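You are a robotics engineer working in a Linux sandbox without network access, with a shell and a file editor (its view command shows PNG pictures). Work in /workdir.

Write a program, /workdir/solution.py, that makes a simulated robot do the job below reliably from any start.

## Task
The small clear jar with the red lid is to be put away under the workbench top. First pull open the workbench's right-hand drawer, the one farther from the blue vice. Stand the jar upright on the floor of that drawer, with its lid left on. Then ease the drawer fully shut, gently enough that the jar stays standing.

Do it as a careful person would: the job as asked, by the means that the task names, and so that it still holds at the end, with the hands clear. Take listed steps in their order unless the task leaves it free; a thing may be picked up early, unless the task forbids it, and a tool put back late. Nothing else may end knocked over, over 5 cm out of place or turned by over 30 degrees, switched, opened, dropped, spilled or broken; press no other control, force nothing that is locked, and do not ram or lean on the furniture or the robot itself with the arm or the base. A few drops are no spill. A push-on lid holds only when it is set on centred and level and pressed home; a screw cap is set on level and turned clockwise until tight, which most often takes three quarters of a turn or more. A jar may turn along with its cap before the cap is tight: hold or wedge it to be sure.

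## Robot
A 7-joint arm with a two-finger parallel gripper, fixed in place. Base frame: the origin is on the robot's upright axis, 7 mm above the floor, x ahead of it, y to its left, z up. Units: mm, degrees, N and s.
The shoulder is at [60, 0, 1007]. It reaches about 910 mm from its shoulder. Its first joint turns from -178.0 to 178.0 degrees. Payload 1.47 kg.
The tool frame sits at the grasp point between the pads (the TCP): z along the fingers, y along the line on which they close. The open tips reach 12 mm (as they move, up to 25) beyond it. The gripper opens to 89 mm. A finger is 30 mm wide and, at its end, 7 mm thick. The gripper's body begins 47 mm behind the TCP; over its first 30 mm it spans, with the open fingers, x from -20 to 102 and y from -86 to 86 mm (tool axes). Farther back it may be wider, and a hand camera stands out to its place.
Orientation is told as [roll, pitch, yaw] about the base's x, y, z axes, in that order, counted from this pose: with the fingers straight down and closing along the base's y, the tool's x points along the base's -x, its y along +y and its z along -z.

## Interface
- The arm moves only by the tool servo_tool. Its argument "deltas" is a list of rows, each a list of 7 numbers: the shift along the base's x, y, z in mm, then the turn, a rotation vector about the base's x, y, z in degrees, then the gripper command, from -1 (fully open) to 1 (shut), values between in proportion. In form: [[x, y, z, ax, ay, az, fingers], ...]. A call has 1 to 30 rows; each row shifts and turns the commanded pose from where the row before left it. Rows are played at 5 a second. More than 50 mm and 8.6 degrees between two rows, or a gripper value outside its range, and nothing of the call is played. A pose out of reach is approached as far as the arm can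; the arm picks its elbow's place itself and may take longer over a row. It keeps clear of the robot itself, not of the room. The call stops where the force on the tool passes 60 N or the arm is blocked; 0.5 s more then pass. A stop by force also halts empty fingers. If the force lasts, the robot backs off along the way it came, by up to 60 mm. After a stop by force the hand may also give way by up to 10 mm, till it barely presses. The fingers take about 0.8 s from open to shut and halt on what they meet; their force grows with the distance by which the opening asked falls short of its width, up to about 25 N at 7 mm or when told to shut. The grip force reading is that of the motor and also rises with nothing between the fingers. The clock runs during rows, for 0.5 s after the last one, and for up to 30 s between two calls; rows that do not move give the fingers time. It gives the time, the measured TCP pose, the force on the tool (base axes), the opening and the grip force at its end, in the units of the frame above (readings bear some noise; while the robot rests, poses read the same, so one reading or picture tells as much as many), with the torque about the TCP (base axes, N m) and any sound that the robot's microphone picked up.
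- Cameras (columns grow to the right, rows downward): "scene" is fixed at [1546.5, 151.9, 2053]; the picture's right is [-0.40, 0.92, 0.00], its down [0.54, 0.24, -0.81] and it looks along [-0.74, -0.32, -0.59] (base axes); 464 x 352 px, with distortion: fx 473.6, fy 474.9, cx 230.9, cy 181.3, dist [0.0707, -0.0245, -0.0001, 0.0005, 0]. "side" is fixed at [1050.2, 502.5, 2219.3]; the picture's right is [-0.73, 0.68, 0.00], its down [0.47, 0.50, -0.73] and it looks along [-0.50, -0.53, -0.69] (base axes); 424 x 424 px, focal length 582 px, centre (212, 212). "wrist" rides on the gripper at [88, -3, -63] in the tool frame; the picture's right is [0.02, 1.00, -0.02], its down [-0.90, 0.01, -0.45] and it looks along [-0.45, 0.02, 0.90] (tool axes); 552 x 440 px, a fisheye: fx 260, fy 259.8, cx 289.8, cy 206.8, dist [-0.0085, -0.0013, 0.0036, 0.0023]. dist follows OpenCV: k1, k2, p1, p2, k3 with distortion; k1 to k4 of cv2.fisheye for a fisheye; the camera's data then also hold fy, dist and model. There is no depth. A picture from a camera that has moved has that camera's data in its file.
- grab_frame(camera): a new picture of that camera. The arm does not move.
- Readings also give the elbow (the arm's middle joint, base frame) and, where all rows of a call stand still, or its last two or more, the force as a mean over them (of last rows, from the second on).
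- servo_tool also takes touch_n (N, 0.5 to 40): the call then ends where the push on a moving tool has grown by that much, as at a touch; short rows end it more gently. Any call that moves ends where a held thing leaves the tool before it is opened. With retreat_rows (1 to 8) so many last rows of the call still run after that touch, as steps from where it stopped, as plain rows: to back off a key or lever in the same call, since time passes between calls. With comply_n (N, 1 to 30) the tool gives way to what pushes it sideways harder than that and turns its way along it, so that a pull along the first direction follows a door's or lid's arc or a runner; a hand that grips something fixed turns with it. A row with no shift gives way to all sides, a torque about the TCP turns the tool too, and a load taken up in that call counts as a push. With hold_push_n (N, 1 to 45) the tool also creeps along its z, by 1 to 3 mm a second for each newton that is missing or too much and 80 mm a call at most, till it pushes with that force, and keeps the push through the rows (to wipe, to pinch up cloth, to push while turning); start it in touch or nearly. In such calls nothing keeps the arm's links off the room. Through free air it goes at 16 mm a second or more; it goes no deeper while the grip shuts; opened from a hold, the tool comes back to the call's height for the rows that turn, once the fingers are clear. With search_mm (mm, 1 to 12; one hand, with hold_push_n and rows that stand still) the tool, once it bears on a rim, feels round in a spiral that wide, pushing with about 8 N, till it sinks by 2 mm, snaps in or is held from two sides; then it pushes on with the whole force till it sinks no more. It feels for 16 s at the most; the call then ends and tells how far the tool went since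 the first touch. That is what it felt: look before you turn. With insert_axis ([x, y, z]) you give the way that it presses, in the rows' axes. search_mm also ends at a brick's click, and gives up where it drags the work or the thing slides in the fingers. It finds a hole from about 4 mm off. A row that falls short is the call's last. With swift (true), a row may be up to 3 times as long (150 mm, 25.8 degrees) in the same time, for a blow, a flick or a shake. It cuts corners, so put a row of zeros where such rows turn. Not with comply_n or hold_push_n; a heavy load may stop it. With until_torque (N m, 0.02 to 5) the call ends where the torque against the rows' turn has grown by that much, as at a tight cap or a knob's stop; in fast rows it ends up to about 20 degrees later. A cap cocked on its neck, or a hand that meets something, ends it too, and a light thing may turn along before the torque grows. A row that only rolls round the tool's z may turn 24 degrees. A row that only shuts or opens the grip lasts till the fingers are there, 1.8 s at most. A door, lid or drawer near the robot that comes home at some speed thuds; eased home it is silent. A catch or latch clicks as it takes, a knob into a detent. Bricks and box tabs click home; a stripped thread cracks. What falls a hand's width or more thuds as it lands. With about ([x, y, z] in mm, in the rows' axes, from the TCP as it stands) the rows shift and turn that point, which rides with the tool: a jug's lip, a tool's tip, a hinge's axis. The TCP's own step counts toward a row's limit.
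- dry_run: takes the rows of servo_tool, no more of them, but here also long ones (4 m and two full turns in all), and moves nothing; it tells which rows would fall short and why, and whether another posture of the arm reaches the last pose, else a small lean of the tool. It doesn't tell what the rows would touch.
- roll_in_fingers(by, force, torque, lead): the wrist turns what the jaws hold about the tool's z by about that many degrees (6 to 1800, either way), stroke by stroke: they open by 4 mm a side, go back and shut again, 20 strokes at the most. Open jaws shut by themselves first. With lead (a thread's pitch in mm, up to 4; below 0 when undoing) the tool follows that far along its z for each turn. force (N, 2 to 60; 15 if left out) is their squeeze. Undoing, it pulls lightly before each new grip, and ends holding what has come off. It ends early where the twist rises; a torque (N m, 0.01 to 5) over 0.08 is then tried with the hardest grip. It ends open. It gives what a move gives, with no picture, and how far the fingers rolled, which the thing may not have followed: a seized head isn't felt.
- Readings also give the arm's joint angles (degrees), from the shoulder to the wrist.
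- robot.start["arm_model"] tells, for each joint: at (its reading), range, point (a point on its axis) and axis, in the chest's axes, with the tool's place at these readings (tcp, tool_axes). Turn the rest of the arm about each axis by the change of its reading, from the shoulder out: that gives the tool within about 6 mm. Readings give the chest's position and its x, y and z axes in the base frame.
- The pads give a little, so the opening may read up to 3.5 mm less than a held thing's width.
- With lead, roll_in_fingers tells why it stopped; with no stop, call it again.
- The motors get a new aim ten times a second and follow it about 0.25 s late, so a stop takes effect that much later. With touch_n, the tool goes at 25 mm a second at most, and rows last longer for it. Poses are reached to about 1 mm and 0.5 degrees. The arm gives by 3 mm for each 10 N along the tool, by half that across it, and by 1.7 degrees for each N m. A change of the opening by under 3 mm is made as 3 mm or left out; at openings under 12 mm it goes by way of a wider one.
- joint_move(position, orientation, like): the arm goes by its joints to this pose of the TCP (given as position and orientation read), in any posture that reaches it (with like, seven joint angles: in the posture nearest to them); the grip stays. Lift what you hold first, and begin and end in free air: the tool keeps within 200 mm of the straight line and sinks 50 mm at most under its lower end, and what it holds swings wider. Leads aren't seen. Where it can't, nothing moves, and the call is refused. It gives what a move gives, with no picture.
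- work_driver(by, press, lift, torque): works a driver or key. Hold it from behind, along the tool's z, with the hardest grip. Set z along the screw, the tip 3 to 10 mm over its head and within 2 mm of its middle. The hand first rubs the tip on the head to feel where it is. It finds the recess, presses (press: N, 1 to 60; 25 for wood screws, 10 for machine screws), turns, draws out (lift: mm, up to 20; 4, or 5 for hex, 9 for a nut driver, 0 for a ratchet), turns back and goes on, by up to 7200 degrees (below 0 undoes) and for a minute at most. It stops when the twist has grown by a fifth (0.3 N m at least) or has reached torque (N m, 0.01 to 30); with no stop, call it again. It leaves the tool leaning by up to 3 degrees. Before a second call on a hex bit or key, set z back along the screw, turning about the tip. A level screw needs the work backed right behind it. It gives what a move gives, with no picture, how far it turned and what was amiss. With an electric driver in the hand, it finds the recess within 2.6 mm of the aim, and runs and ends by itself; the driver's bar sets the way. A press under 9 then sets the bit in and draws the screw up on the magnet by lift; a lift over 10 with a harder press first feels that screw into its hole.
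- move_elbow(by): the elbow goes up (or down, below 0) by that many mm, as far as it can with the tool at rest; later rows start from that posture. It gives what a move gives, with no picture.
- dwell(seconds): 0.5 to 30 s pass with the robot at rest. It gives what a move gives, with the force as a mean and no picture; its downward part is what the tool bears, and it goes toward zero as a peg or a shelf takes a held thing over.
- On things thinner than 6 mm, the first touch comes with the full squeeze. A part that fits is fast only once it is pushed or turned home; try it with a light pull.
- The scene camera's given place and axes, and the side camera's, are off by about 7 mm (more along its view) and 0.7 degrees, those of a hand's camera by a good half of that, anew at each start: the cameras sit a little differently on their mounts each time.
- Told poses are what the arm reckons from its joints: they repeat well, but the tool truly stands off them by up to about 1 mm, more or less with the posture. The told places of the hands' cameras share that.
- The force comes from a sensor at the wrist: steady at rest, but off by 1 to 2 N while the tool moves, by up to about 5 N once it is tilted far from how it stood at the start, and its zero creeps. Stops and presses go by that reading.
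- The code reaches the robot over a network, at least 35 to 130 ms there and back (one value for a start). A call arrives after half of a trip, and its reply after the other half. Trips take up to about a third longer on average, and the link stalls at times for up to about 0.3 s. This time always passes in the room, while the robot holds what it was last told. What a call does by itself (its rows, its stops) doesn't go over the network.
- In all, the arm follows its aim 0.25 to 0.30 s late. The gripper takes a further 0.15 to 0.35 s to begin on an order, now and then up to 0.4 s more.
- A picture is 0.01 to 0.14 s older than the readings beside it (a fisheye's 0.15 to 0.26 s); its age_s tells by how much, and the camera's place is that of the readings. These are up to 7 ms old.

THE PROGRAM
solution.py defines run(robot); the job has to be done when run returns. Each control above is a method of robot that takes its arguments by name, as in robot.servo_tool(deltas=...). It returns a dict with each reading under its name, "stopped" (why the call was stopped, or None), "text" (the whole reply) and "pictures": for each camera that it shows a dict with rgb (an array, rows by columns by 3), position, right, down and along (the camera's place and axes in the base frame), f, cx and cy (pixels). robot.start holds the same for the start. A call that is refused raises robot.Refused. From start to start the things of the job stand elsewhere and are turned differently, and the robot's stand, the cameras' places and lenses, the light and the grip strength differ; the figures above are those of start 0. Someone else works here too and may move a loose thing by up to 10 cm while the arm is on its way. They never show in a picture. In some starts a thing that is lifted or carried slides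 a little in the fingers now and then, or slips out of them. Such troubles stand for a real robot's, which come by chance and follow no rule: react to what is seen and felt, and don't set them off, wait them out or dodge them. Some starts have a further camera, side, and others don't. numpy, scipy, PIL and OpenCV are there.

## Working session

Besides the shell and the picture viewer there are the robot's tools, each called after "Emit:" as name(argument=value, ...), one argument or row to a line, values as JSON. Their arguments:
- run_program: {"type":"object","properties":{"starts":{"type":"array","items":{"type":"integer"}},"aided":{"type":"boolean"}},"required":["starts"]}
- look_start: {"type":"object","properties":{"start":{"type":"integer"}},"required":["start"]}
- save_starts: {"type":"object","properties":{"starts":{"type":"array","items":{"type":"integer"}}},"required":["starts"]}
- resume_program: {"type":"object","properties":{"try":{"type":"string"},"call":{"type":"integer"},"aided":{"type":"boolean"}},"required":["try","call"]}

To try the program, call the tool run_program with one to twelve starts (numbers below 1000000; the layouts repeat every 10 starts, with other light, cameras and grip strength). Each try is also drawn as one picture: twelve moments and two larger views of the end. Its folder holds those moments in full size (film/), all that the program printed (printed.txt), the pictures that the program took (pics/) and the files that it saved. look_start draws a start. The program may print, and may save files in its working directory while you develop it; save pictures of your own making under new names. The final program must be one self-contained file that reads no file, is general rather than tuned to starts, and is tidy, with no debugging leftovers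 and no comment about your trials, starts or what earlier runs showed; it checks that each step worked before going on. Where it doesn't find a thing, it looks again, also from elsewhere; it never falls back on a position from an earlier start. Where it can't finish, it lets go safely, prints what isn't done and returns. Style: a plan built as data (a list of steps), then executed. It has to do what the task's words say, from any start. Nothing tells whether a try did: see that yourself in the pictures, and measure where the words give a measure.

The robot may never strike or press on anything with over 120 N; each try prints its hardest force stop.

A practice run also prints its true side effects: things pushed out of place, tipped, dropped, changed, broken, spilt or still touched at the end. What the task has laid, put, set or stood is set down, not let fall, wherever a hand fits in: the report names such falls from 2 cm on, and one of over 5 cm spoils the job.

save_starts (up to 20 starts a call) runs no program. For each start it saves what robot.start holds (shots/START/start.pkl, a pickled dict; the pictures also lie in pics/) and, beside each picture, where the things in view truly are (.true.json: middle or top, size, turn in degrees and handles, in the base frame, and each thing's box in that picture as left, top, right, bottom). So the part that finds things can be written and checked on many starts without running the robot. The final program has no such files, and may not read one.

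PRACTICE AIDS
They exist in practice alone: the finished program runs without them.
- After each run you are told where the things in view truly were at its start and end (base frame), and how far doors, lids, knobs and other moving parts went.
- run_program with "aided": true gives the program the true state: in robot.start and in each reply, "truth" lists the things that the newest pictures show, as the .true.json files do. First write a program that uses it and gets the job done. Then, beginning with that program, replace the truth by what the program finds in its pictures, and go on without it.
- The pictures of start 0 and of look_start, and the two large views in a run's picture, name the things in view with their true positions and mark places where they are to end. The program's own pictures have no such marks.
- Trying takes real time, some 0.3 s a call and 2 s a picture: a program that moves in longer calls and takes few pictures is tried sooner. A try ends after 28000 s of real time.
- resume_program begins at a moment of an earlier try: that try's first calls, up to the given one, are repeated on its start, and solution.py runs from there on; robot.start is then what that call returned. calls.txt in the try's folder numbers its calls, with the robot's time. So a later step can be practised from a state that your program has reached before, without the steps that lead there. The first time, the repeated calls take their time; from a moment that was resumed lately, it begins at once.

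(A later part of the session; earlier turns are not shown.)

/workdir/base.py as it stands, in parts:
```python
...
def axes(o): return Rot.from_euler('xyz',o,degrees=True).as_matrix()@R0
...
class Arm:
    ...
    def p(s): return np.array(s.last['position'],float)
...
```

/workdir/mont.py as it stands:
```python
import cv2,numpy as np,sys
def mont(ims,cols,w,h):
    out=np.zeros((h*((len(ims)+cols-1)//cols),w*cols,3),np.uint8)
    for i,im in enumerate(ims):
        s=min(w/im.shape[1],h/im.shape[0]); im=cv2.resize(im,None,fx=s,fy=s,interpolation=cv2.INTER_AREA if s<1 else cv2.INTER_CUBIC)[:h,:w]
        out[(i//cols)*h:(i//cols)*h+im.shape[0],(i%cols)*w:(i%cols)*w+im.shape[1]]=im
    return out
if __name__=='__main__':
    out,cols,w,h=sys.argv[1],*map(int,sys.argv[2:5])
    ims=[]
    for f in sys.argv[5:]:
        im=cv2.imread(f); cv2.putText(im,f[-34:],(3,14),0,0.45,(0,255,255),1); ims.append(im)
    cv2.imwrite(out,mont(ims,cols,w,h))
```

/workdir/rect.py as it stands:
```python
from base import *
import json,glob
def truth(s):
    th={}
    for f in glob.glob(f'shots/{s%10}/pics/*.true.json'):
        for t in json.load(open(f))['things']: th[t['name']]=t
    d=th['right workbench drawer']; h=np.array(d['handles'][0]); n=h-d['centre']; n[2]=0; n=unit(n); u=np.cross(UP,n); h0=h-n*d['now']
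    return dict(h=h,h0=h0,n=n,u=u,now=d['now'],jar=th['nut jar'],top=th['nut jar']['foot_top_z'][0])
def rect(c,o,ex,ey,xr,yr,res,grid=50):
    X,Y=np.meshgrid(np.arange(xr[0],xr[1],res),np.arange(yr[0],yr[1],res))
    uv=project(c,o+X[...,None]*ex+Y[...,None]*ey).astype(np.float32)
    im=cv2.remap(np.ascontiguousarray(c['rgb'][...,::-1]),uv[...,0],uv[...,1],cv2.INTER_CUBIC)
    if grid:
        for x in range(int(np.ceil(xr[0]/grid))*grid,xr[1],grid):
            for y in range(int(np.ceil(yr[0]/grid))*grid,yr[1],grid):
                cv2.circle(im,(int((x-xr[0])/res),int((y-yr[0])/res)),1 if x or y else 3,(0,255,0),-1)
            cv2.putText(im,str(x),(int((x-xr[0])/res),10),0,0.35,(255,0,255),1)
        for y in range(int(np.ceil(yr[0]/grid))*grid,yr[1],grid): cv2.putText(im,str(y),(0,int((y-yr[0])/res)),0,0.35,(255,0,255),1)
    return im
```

View /workdir/m1.png

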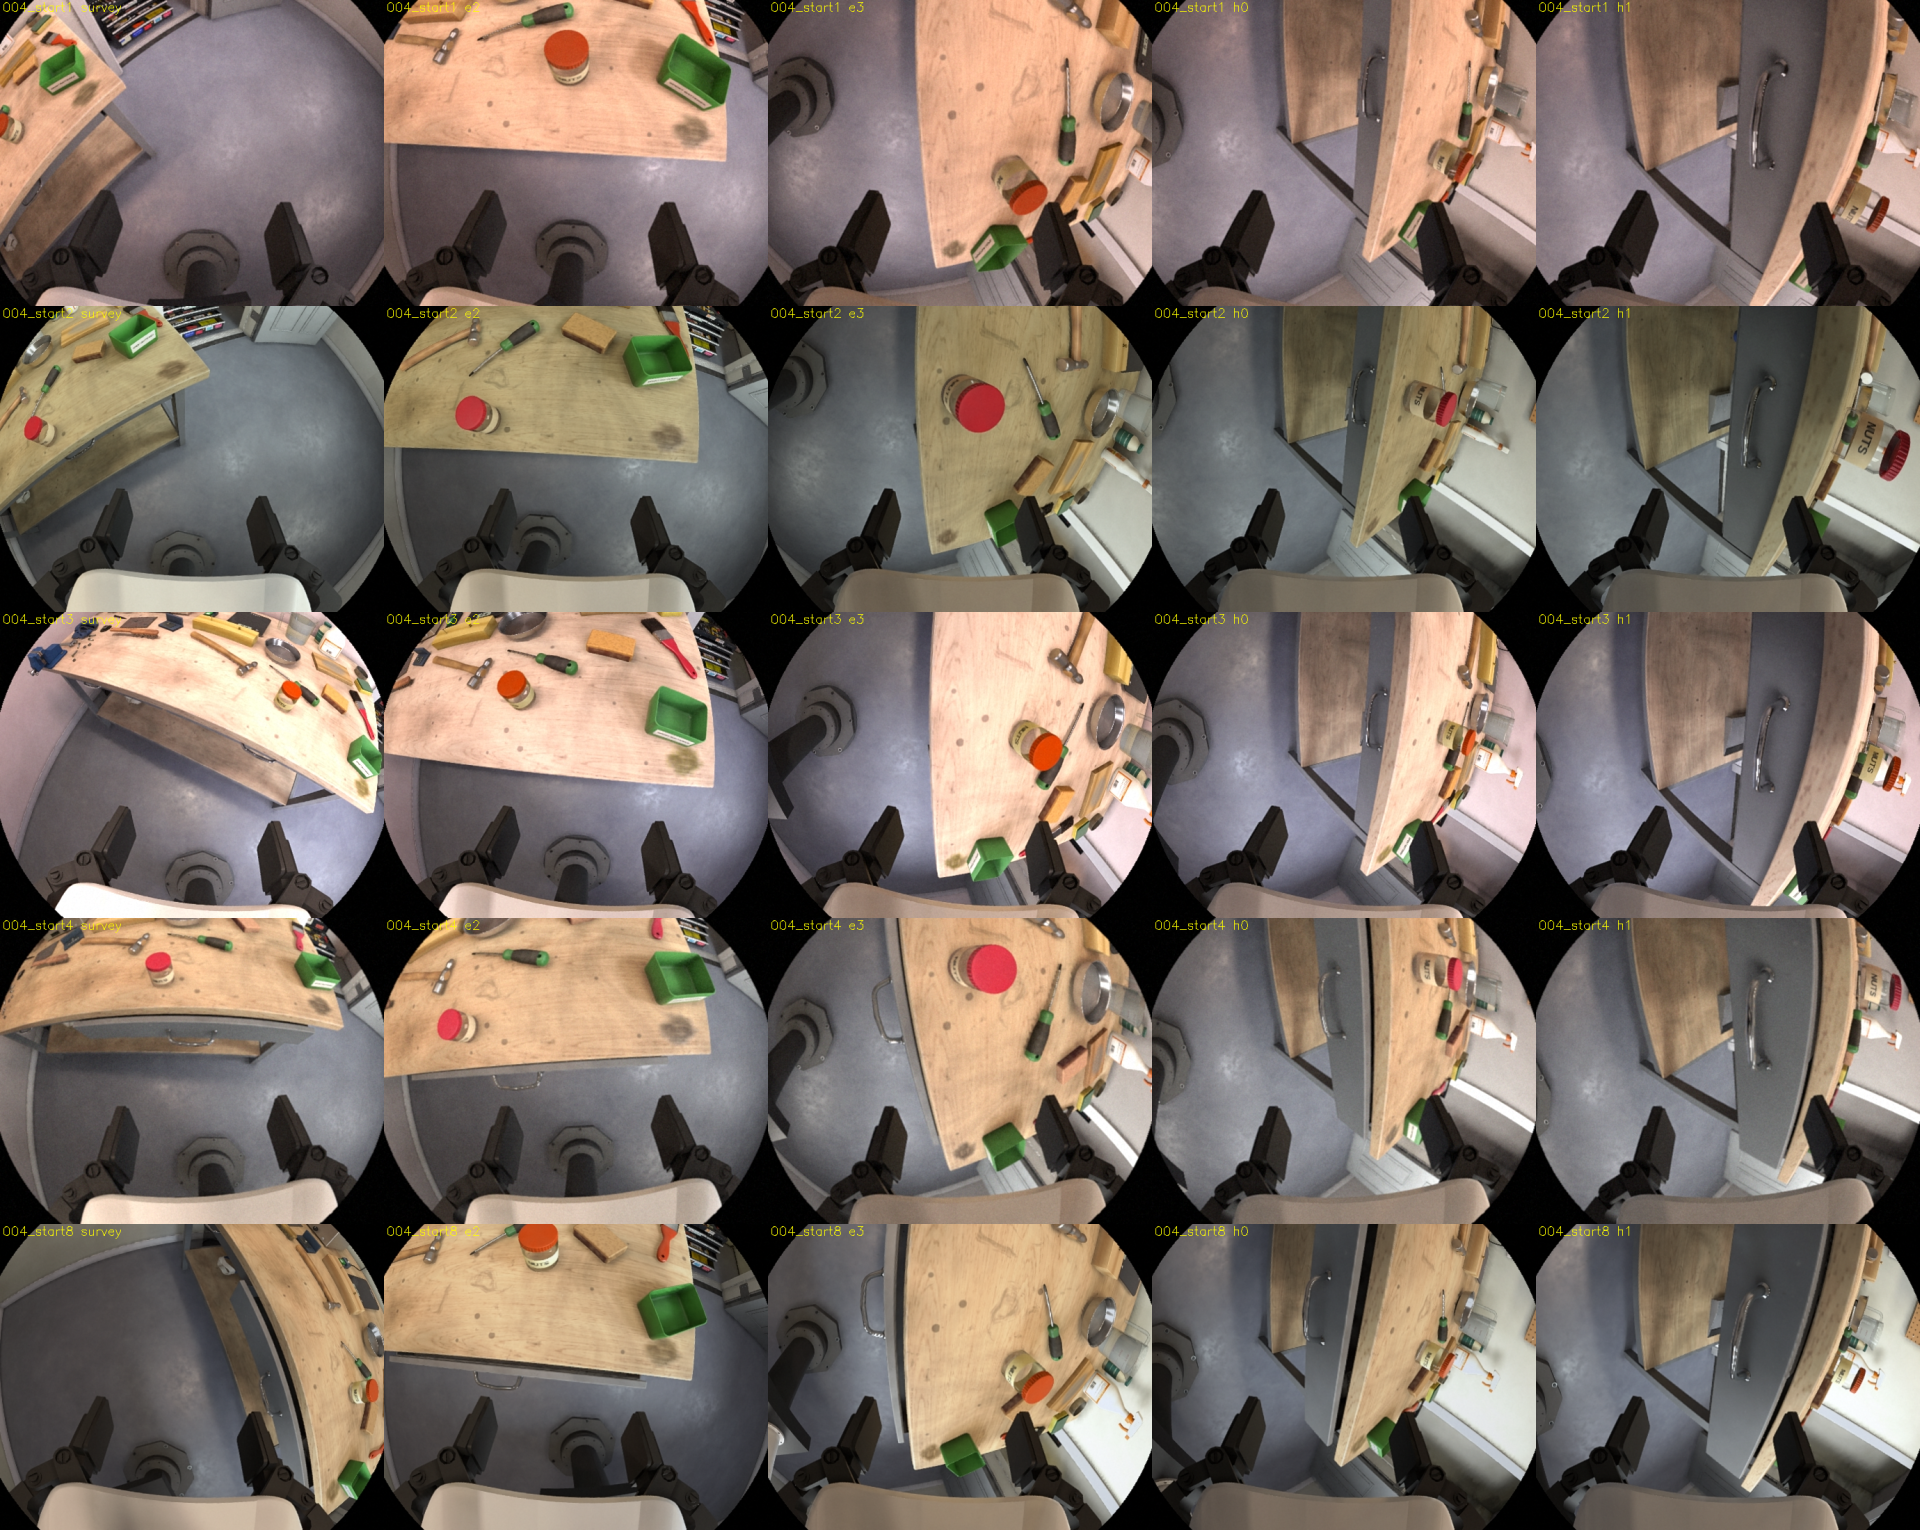

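View /workdir/m2.png

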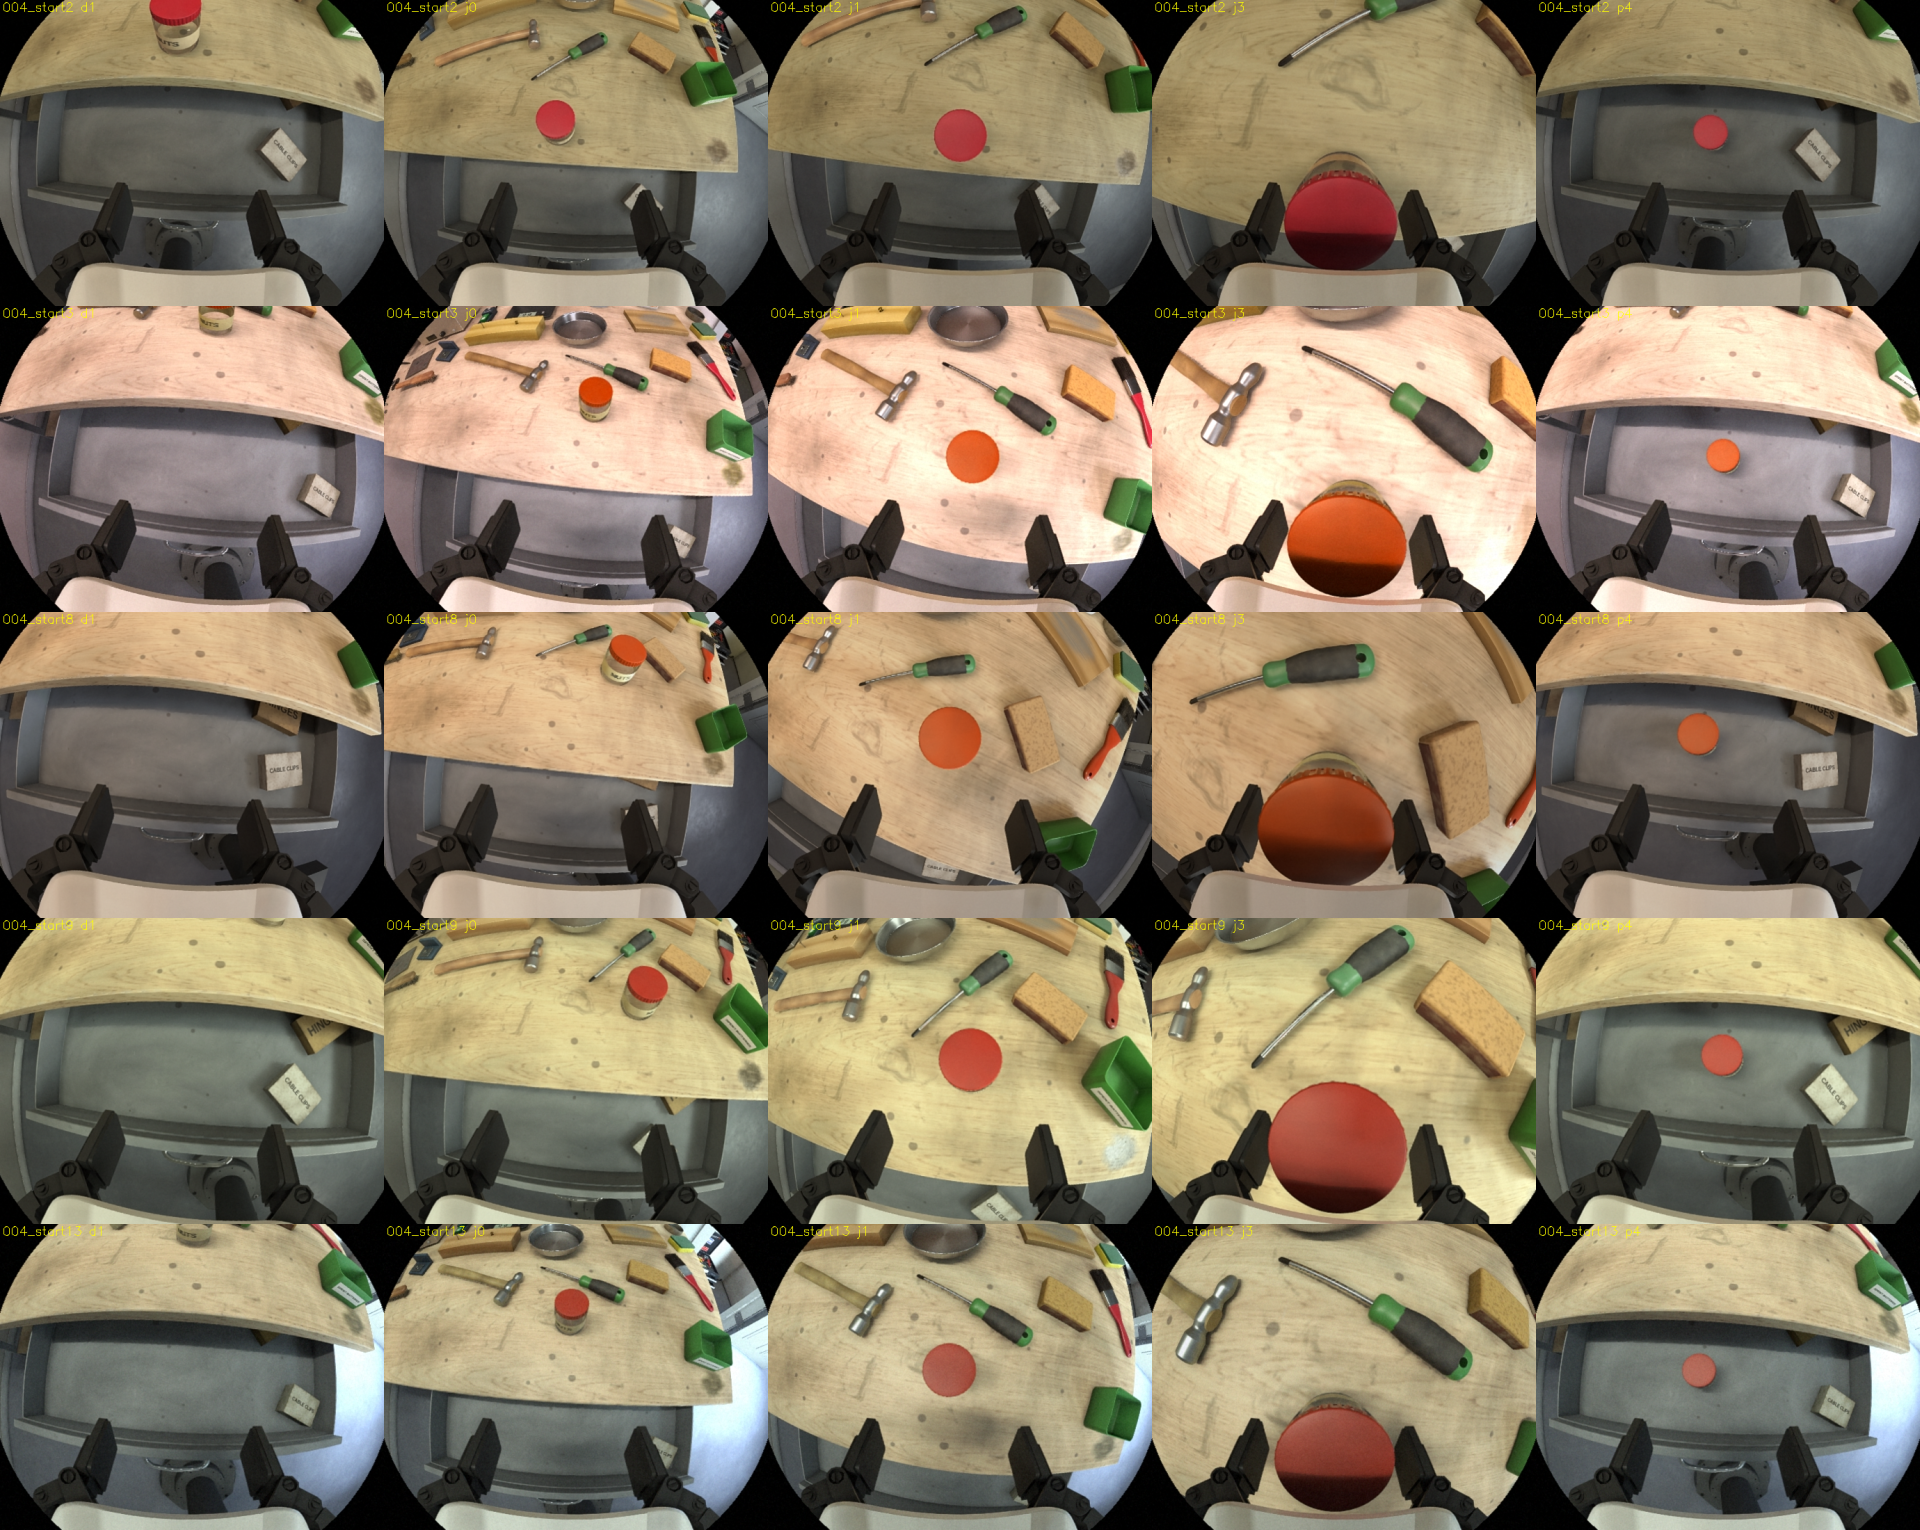

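```bash
mkdir -p /workdir/src; cd /workdir; cat > src/a_head.py <<'E'
"""Put the red-lidded jar away in the workbench's right-hand drawer.

Everything is found with the wrist camera and by touch. Lengths are in mm, angles in degrees.
"""
from collections import namedtuple

import cv2
import numpy as np
from scipy import ndimage
from scipy.optimize import least_squares
from scipy.spatial.transform import Rotation

UP = np.array([0.0, 0.0, 1.0])
FINGERS_DOWN = np.diag([-1.0, 1.0, -1.0])
FULL_OPENING = 89.0

# The make of the workbench and the jar. These say where to search and what to expect.
USUAL_BENCH_HEIGHT = 860.0
HANDLE_FROM_END = 460.0
HANDLE_BELOW_TOP = 102.0
HANDLE_SETBACK = 16.0       # the shut drawer's bar lies this far behind the top's front edge
HANDLE_BOW = np.array([[-64, -38], [-62, -24], [-57, -12], [-45, -4], [0, 0],
                       [45, -4], [57, -12], [62, -24], [64, -38]], float)
FRONT_BEHIND_HANDLE = 76.0  # from the bar to the inside of the drawer's front
FRONT_BELOW_TOP = 44.0
FLOOR_BELOW_TOP = 153.0
JAR_RADII = (26.0, 38.0)
JAR_HEIGHT = 2.68           # in radii of the lid
LID_HEIGHT = 0.40           # in radii of the lid

Pose = namedtuple("Pose", "position axes")
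Jar = namedtuple("Jar", "top radius")


class Unfinished(Exception):
    """A step of the job could not be done."""


# ---------------------------------------------------------------- geometry

def unit(vector):
    return vector / np.linalg.norm(vector, axis=-1, keepdims=True)


def level(vector):
    return vector * [1.0, 1.0, 0.0]


def turn(axis, degrees):
    return Rotation.from_rotvec(np.asarray(axis) * degrees, degrees=True).as_matrix()


def pointing(heading, tilt):
    """Tool axes with the fingers tilted from straight down toward heading, the camera on top."""
    ahead = unit(level(heading))
    sin, cos = np.sin(np.radians(tilt)), np.cos(np.radians(tilt))
    x, z = ahead * cos + UP * sin, ahead * sin - UP * cos
    return np.column_stack([x, np.cross(z, x), z])


def shifted(pose, by):
    return Pose(pose.position + by, pose.axes)


def backed(pose, by):
    return shifted(pose, -by * pose.axes[:, 2])


def difference(a, b):
    """The shift and the rotation vector that lead from pose a to pose b."""
    return b.position - a.position, Rotation.from_matrix(b.axes @ a.axes.T).as_rotvec(degrees=True)


def subdivide(start, waypoints, step, twist):
    """Poses along straight lines through the waypoints, at most step mm and twist degrees apart."""
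    poses = []
    for goal in waypoints:
        shift, spin = difference(start, goal)
        count = int(max(np.linalg.norm(shift) / step, np.linalg.norm(spin) / twist)) + 1
        poses += [Pose(start.position + shift * part, turn(spin, part) @ start.axes)
                  for part in np.arange(1, count + 1) / count]
        start = goal
    return poses


class Bench:
    """A frame on the top's front edge: to the right as one faces it, out toward the robot, up."""

    def __init__(self, origin, out):
        self.origin, self.out = origin, unit(out)
        self.right = np.cross(UP, self.out)
        self.axes = np.array([self.right, self.out, UP])

    def at(self, right, out, up=0.0):
        return self.origin + np.stack(np.broadcast_arrays(right, out, up), -1) @ self.axes

    def local(self, point):
        return (point - self.origin) @ self.axes.T

E
cat > src/b_vision.py <<'E'

# ---------------------------------------------------------------- vision

class View:
    """A picture of the wrist camera. mount corrects the camera's told place and axes."""

    def __init__(self, picture, tool, opening, mount=np.zeros(6)):
        self.picture, self.tool, self.opening = picture, tool, opening
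        self.rgb = np.asarray(picture["rgb"], np.float32)
        self.focal = np.array([picture["f"], picture.get("fy", picture["f"])])
        self.centre = np.array([picture["cx"], picture["cy"]])
        self.angles = np.linspace(0.0, 1.5, 600)
        self.radii = self.angles * np.polyval([*picture["dist"][3::-1], 1.0], self.angles ** 2)
        self.remount(mount)
        self.clear = self._clear_of_hand()

    def remount(self, mount):
        told = np.column_stack([self.picture[name] for name in ("right", "down", "along")])
        self.position = self.picture["position"] + told @ mount[:3]
        self.axes = told @ turn(mount[3:], 1.0)

    def _clear_of_hand(self):
        """The pixels that lie in the lens's circle and don't show the gripper."""
        height, width = self.rgb.shape[:2]
        pixels = np.stack(np.meshgrid(np.arange(width), np.arange(height)), -1)
        clear = np.linalg.norm(pixels - self.centre, axis=-1) < 0.5 * width
        rays = self.rays(pixels) @ self.tool.axes
        eye = (self.position - self.tool.position) @ self.tool.axes
        tips = np.interp(self.opening, [30, 65, FULL_OPENING], [29, 24, 17])
        for side in (-17.0, 0.0, 17.0):
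            hit = eye + rays * ((side - eye[0]) / np.minimum(rays[..., :1], -1e-3))
            y, z = np.abs(hit[..., 1]) - self.opening / 2, hit[..., 2]
            clear &= ~((z < tips) & (y > -3) & (y < 16 + 0.6 * (tips - z)) | (z < -40))
        return clear

    def rays(self, pixels):
        plane = (pixels - self.centre) / self.focal
        radius = np.linalg.norm(plane, axis=-1, keepdims=True) + 1e-9
        angle = np.interp(radius, self.radii, self.angles)
        return np.concatenate([plane / radius * np.sin(angle), np.cos(angle)], -1) @ self.axes.T

    def on_level(self, pixels, height):
        rays = self.rays(pixels)
        return self.position + rays * (height - self.position[2]) / np.minimum(rays[..., 2:], -0.02)

    def project(self, points):
        seen = (points - self.position) @ self.axes
        across = np.linalg.norm(seen[..., :2], axis=-1, keepdims=True) + 1e-9
        radius = np.interp(np.arctan2(across, seen[..., 2:]), self.angles, self.radii)
        return self.centre + self.focal * seen[..., :2] / across * radius

    def sample(self, grid):
        """The colours at a grid of points, and which of the points are in sight."""
        pixels = self.project(grid).astype(np.float32)
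        colours = cv2.remap(self.rgb, pixels, None, cv2.INTER_LINEAR, borderMode=cv2.BORDER_REPLICATE)
        return colours, cv2.remap(self.clear.astype(np.uint8), pixels, None, cv2.INTER_NEAREST) > 0


def blur(image, sigma):
    return cv2.GaussianBlur(image, (0, 0), sigma)


def shrink(mask, pixels):
    return ndimage.minimum_filter(mask, 2 * pixels + 1, mode="constant")


def woodiness(rgb):
    """High on bright, warm surfaces such as the top; low on the floor and on painted steel."""
    return rgb @ np.array([1.0, 0.3, -1.0], np.float32)


def hue(rgb):
    """Colour apart from brightness."""
    logs = np.log(rgb + 12.0)
    return logs - logs.mean(-1, keepdims=True)


def find_edge(views, height, shoulder):
    """The top's front edge, with the origin nearest to the shoulder; None if it isn't in sight."""
    cell, reach = 6.0, 1200.0
    ticks = np.arange(-reach, reach, cell)
    offsets = np.stack([*np.meshgrid(ticks, ticks), np.zeros((len(ticks),) * 2)], -1)
    centre = level(shoulder) + UP * height
    bearings = np.radians(np.arange(0, 360, 0.5))
    inwards = np.column_stack([np.cos(bearings), np.sin(bearings)])
    votes = np.zeros((len(inwards), len(ticks)))
    for view in views:
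        colours, seen = view.sample(centre + offsets)
        rise = np.stack(np.gradient(blur(woodiness(colours), 1.2))[::-1], -1)
        steep = shrink(seen, 3) & (np.linalg.norm(rise, axis=-1) > 2.5)
        places, rise = offsets[steep][:, :2], rise[steep]
        for row, inward in zip(votes, inwards):
            bins = np.round(np.maximum(places @ inward, 0) / cell).astype(int)
            row += np.bincount(bins, rise @ inward, len(ticks))
    votes[:, :int(300 / cell)] = 0
    bearing, distance = np.unravel_index(votes.argmax(), votes.shape)
    if votes.max() < 400:
        return None
    inward = np.append(inwards[bearing], 0.0)
    return Bench(centre + inward * distance * cell, -inward)


def refine_edge(views, bench):
    """Fit the front edge in pictures that were taken from over the top."""
    outs, found = np.arange(-25.0, 25.0, 0.5), []
    for view in views:
        rights = bench.local(view.position)[0] + np.arange(-300.0, 300.0, 4.0)
        colours, seen = view.sample(bench.at(rights, outs[:, None]))
        fall = -np.gradient(blur(woodiness(colours), 2.0), axis=0)
        good = seen.all(0) & (fall.max(0) > 0.5 * np.median(fall.max(0)))
        found.append(np.column_stack([rights, outs[fall.argmax(0)]])[good])
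    right, out = np.vstack(found).T
    slope, offset = least_squares(lambda line: np.polyval(line, right) - out, [0.0, np.median(out)],
                                  loss="cauchy", x_scale=[0.01, 1.0]).x
    return Bench(bench.at(0.0, offset), bench.out - slope * bench.right)


def find_right_end(view, bench):
    """How far to the right the top ends; None if its corner isn't in sight."""
    rights = bench.local(view.position)[0] + np.arange(-400.0, 800.0, 2.0)
    colours, seen = view.sample(bench.at(rights, np.arange(-30.0, -6.0, 2.0)[:, None]))
    beyond, _ = view.sample(bench.at(rights, np.arange(15.0, 40.0, 2.0)[:, None]))
    seen = seen.all(0)
    if seen.sum() < 100:
        return None
    rights, wood = rights[seen], np.median(woodiness(colours), 0)[seen]
    middle = (np.percentile(wood, 75) + np.median(woodiness(beyond)[:, seen])) / 2
    rough = np.cumsum(np.sign(wood - middle)).argmax()
    fall = -ndimage.gaussian_filter1d(wood, 3.0, order=1)
    fall[np.abs(rights - rights[rough] - 30) > 60] = 0
    end = fall.argmax()
    sharp = fall[end] > 0.08 * (np.percentile(wood, 75) - middle)
    return rights[end] if sharp and end < len(rights) - 10 and wood[end + 8:].mean() < middle else None


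def bare_surface(colours, seen, tolerance):
    """Where a level surface shows its own colour rather than that of a thing on it."""
    smooth = blur(colours, 1.5)
    hues = hue(smooth)
    return seen & (np.linalg.norm(hues - np.median(hues[seen], 0), axis=-1) < tolerance)


def match_grain(views, bench, search):
    """Pairs of pixels that show the same bit of wood grain in two views."""
    cell, half = 1.5, 14
    grid = bench.at(np.arange(-900.0, 0.0, cell), np.arange(-330.0, 60.0, cell)[:, None])
    grains, sights, bares = [], [], []
    for view in views:
        colours, seen = view.sample(grid)
        seen &= bench.local(grid)[..., 1] < -6
        shade = np.log(colours[..., 1:].sum(-1) + 20.0)
        grains.append(blur(shade, 1.0) - blur(shade, 5.0))
        sights.append(shrink(seen, half))
        bares.append(shrink(ndimage.binary_closing(bare_surface(colours, seen, 0.1), iterations=4), half + 4))
    pairs, wide = [], half + int(search / cell)
    inside = shrink(np.ones_like(sights[0]), wide)
    for a in range(len(views)):
        for b in range(a + 1, len(views)):
            mask = (inside & bares[a] & bares[b] & sights[a] & sights[b]).astype(np.uint8)
            corners = cv2.goodFeaturesToTrack(grains[a], 60, 0.003, 14, mask=mask, blockSize=11)
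            here, there = [], []
            for x, y in [] if corners is None else corners[:, 0].astype(int):
                fit = cv2.matchTemplate(grains[b][y - wide:y + wide + 1, x - wide:x + wide + 1],
                                        grains[a][y - half:y + half + 1, x - half:x + half + 1],
                                        cv2.TM_CCOEFF_NORMED)
                j, i = np.unravel_index(fit.argmax(), fit.shape)
                if fit[j, i] > 0.65 and 0 < min(i, j) and max(i, j) < len(fit) - 1:
                    slip = [i + vertex(fit[j, i - 1:i + 2]), j + vertex(fit[j - 1:j + 2, i])]
                    here.append(grid[y, x])
                    there.append(grid[y, x] + cell * (np.array(slip) - wide + half) @ bench.axes[:2])
            if here:
                pairs.append((views[a], views[a].project(np.array(here)),
                              views[b], views[b].project(np.array(there))))
    return pairs


def vertex(three):
    """Where the parabola through three neighbouring values peaks, from the middle one."""
    return 0.5 * (three[0] - three[2]) / (three[0] - 2 * three[1] + three[2] - 1e-9)


def calibrate(views, bench, mount, search):
    """The camera's mounting error and the top's height that make the grain agree in all views."""
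    pairs = match_grain(views, bench, search)
    if not pairs:
        return None

    def mismatch(values):
        for view in views:
            view.remount(values[:6])
        return np.vstack([a.on_level(in_a, values[6]) - b.on_level(in_b, values[6])
                          for a, in_a, b, in_b in pairs])[:, :2]

    def cost(values, scale):
        gaps = mismatch(values)
        gaps = gaps / (1 + (gaps ** 2).sum(1, keepdims=True) / scale ** 2) ** 0.4
        return np.append(gaps / 2.0, values[:6] / [3.0, 3.0, 4.0, 0.4, 0.4, 0.4])

    values = np.append(mount, bench.origin[2])
    for scale in (6.0, 1.0):
        values = least_squares(cost, values, args=(scale,), x_scale=[1, 1, 1, 0.1, 0.1, 0.1, 1]).x
    agreeing = (np.linalg.norm(mismatch(values), axis=1) < 1.5).sum()
    DEBUG.update(agree=agreeing, n=[len(p[1]) for p in pairs], med=np.median(np.linalg.norm(mismatch(values), axis=1)))
    if agreeing < 12:
        mismatch(np.append(mount, bench.origin[2]))
        return None
    return values[:6], Bench(level(bench.origin) + UP * values[6], bench.out)

E
cat > dev.py <<'E'
import pickle,glob,json,time,sys
DEBUG={}
for f in sorted(glob.glob('src/[a-y]_*.py')): exec(compile(open(f).read(),f,'exec'))
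np.set_printoptions(suppress=True,precision=1,linewidth=200)
import rect
from mont import mont
SH=np.array([60.,0,1007])
def load(d):
    L=pickle.load(open(d+'/log.pkl','rb'))
    V={c['tag']:View(c,Pose(c['tcp'],c['R']),c['opening']) for c in L if c.get('model')=='fisheye'}
    s=int(d.split('start')[1]); T=rect.truth(s)
    T['bench']=Bench(level(T['h0']+T['n']*13+T['u']*460)+UP*T['top'],T['n'])
    return s,V,T
def berr(b,T):
    if b is None: return None
    B=T['bench']; m=b.local(B.at(-460,0))
    return 'ang %.2f out %.1f z %.1f'%(np.degrees(np.arcsin(b.out@B.right)),-m[1],-m[2])
RUNS=[f'runs/004_start{s}' for s in (1,2,3,4,5,8,9,10,13,18)]
E
cat > t2.py <<'E'
from dev import *
cal={}
for d in RUNS:
    s,V,T=load(d); t=time.time()
    b=find_edge([V['survey']],860,SH); print(s,'survey',berr(b,T),end=' | ')
    b=find_edge([V['e2']],860,SH); print(berr(b,T),end=' | ')
    b=refine_edge([V['e2']],b); e=find_right_end(V['e2'],b); b=Bench(b.at(e,0),b.out); print('end',T['bench'].local(b.origin)[0].round(), find_right_end(V['e1'],b))
    vs=[V[k] for k in('e1','e2','e3','survey','h0')]
    m,b=calibrate(vs,b,np.zeros(6),24)
    m,b=calibrate(vs,b,m,6)
    b=refine_edge([V['e2'],V['e1']],b)
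    print('    ',m[:3],np.round(m[3:]*100),berr(b,T),DEBUG,round(time.time()-t,1)); cal[d]=(m,b.origin,b.out)
pickle.dump(cal,open('cal.pkl','wb'))
ims=[]
for d in RUNS[:4]:
    s,V,T=load(d)
    for k in('e2','h2','j5'): ims.append((V[k].rgb[...,::-1]*0.8+~V[k].clear[...,None]*np.array([0,50,0])).astype(np.uint8))
cv2.imwrite('m1.png',mont(ims,6,300,240))
E
python3 t2.py
```

```text
1 survey ang -0.50 out 23.5 z 4.0 | ang -0.00 out 0.1 z 4.0 | end -4.0 None
     [2.8 4.9 3.1] [ 6. -0. 18.] ang 0.05 out 3.4 z -0.2 {'agree': np.int64(276), 'n': [59, 58, 38, 45, 55, 54, 40, 36, 47, 35], 'med': np.float64(1.3172535673306571)} 0.8
2 survey ang 0.26 out 18.3 z -7.0 | ang 0.26 out 0.3 z -7.0 | end 2.0 -0.03376679191808307
     [-1.7  1.8 -3.8] [-22.   6.  -6.] ang 0.05 out 2.3 z -1.0 {'agree': np.int64(485), 'n': [60, 53, 59, 50, 46, 59, 48, 58, 53, 47], 'med': np.float64(0.4706339428843991)} 0.7
3 survey ang -1.75 out 19.5 z 4.0 | ang -0.25 out -2.0 z 4.0 | end -9.0 -4.197820523724829
     [-0.3  3.  -5.1] [-22.   4. -55.] ang -0.22 out 2.8 z -1.3 {'agree': np.int64(172), 'n': [42, 42, 46, 51, 59, 57, 55, 59, 56, 57], 'med': np.float64(2.4004328865140234)} 0.9
4 survey ang 0.21 out 5.1 z -6.0 | ang 0.21 out -0.9 z -6.0 | end 13.0 10.021781629975635
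     [-2.1  1.4  5.8] [-23. -70.  75.] ang -0.57 out -1.5 z -3.1 {'agree': np.int64(210), 'n': [60, 58, 13, 37, 57, 39, 31, 42, 39, 33], 'med': np.float64(1.4238511977678483)} 1.0
5 survey ang -0.69 out 15.7 z 1.0 | ang 0.31 out -0.7 z 1.0 | end -1.0 -4.677248714708412
     [-5.2  1.  -0.5] [-12.  50.  38.] ang -0.16 out 1.4 z -0.1 {'agree': np.int64(513), 'n': [57, 60, 59, 53, 60, 60, 51, 60, 54, 56], 'med': np.float64(0.7056182953940846)} 0.7
8 survey ang -0.33 out 26.7 z -1.0 | ang 0.17 out -6.2 z -1.0 | end -1.0 0.16805330400075036
     [ 1.5  5.7 -0.3] [-27. -24. -31.] ang 0.28 out 3.9 z -0.0 {'agree': np.int64(358), 'n': [57, 60, 60, 57, 60, 60, 55, 60, 58, 59], 'med': np.float64(1.3604395286921254)} 0.8
9 survey ang -0.04 out 16.5 z 2.0 | ang 0.46 out -0.5 z 2.0 | end -10.0 None
     [ 2.4  0.8 -4.2] [-22.  -7.  16.] ang 0.03 out 1.6 z -0.5 {'agree': np.int64(510), 'n': [59, 51, 59, 50, 57, 60, 50, 59, 50, 52], 'med': np.float64(0.4111449105886682)} 0.7
10 survey ang -0.74 out 28.0 z 7.0 | ang 0.26 out 0.2 z 7.0 | end 3.0 -8.212999060461925
     [-2.8  1.7 -3.3] [-28.   3. -79.] ang 0.61 out 5.2 z 1.1 {'agree': np.int64(423), 'n': [59, 59, 56, 55, 59, 58, 58, 59, 58, 56], 'med': np.float64(0.9897759699148454)} 0.8
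13 survey ang 0.25 out 10.7 z 4.0 | ang 0.25 out -1.3 z 4.0 | end -16.0 None
     [-0.   3.1 -7. ] [23. 76. -8.] ang 0.04 out 2.6 z 1.9 {'agree': np.int64(287), 'n': [58, 59, 59, 50, 59, 55, 41, 55, 48, 51], 'med': np.float64(1.3680136923287383)} 0.8
18 survey ang -0.33 out 2.7 z -1.0 | ang -0.33 out 2.7 z -1.0 | end 6.0 0.0
     [ 1.9  4.5 -0.8] [-12.   8.   5.] ang -0.06 out 2.8 z -1.7 {'agree': np.int64(349), 'n': [60, 60, 55, 60, 60, 46, 60, 44, 60, 51], 'med': np.float64(0.9685327793527401)} 0.8
```

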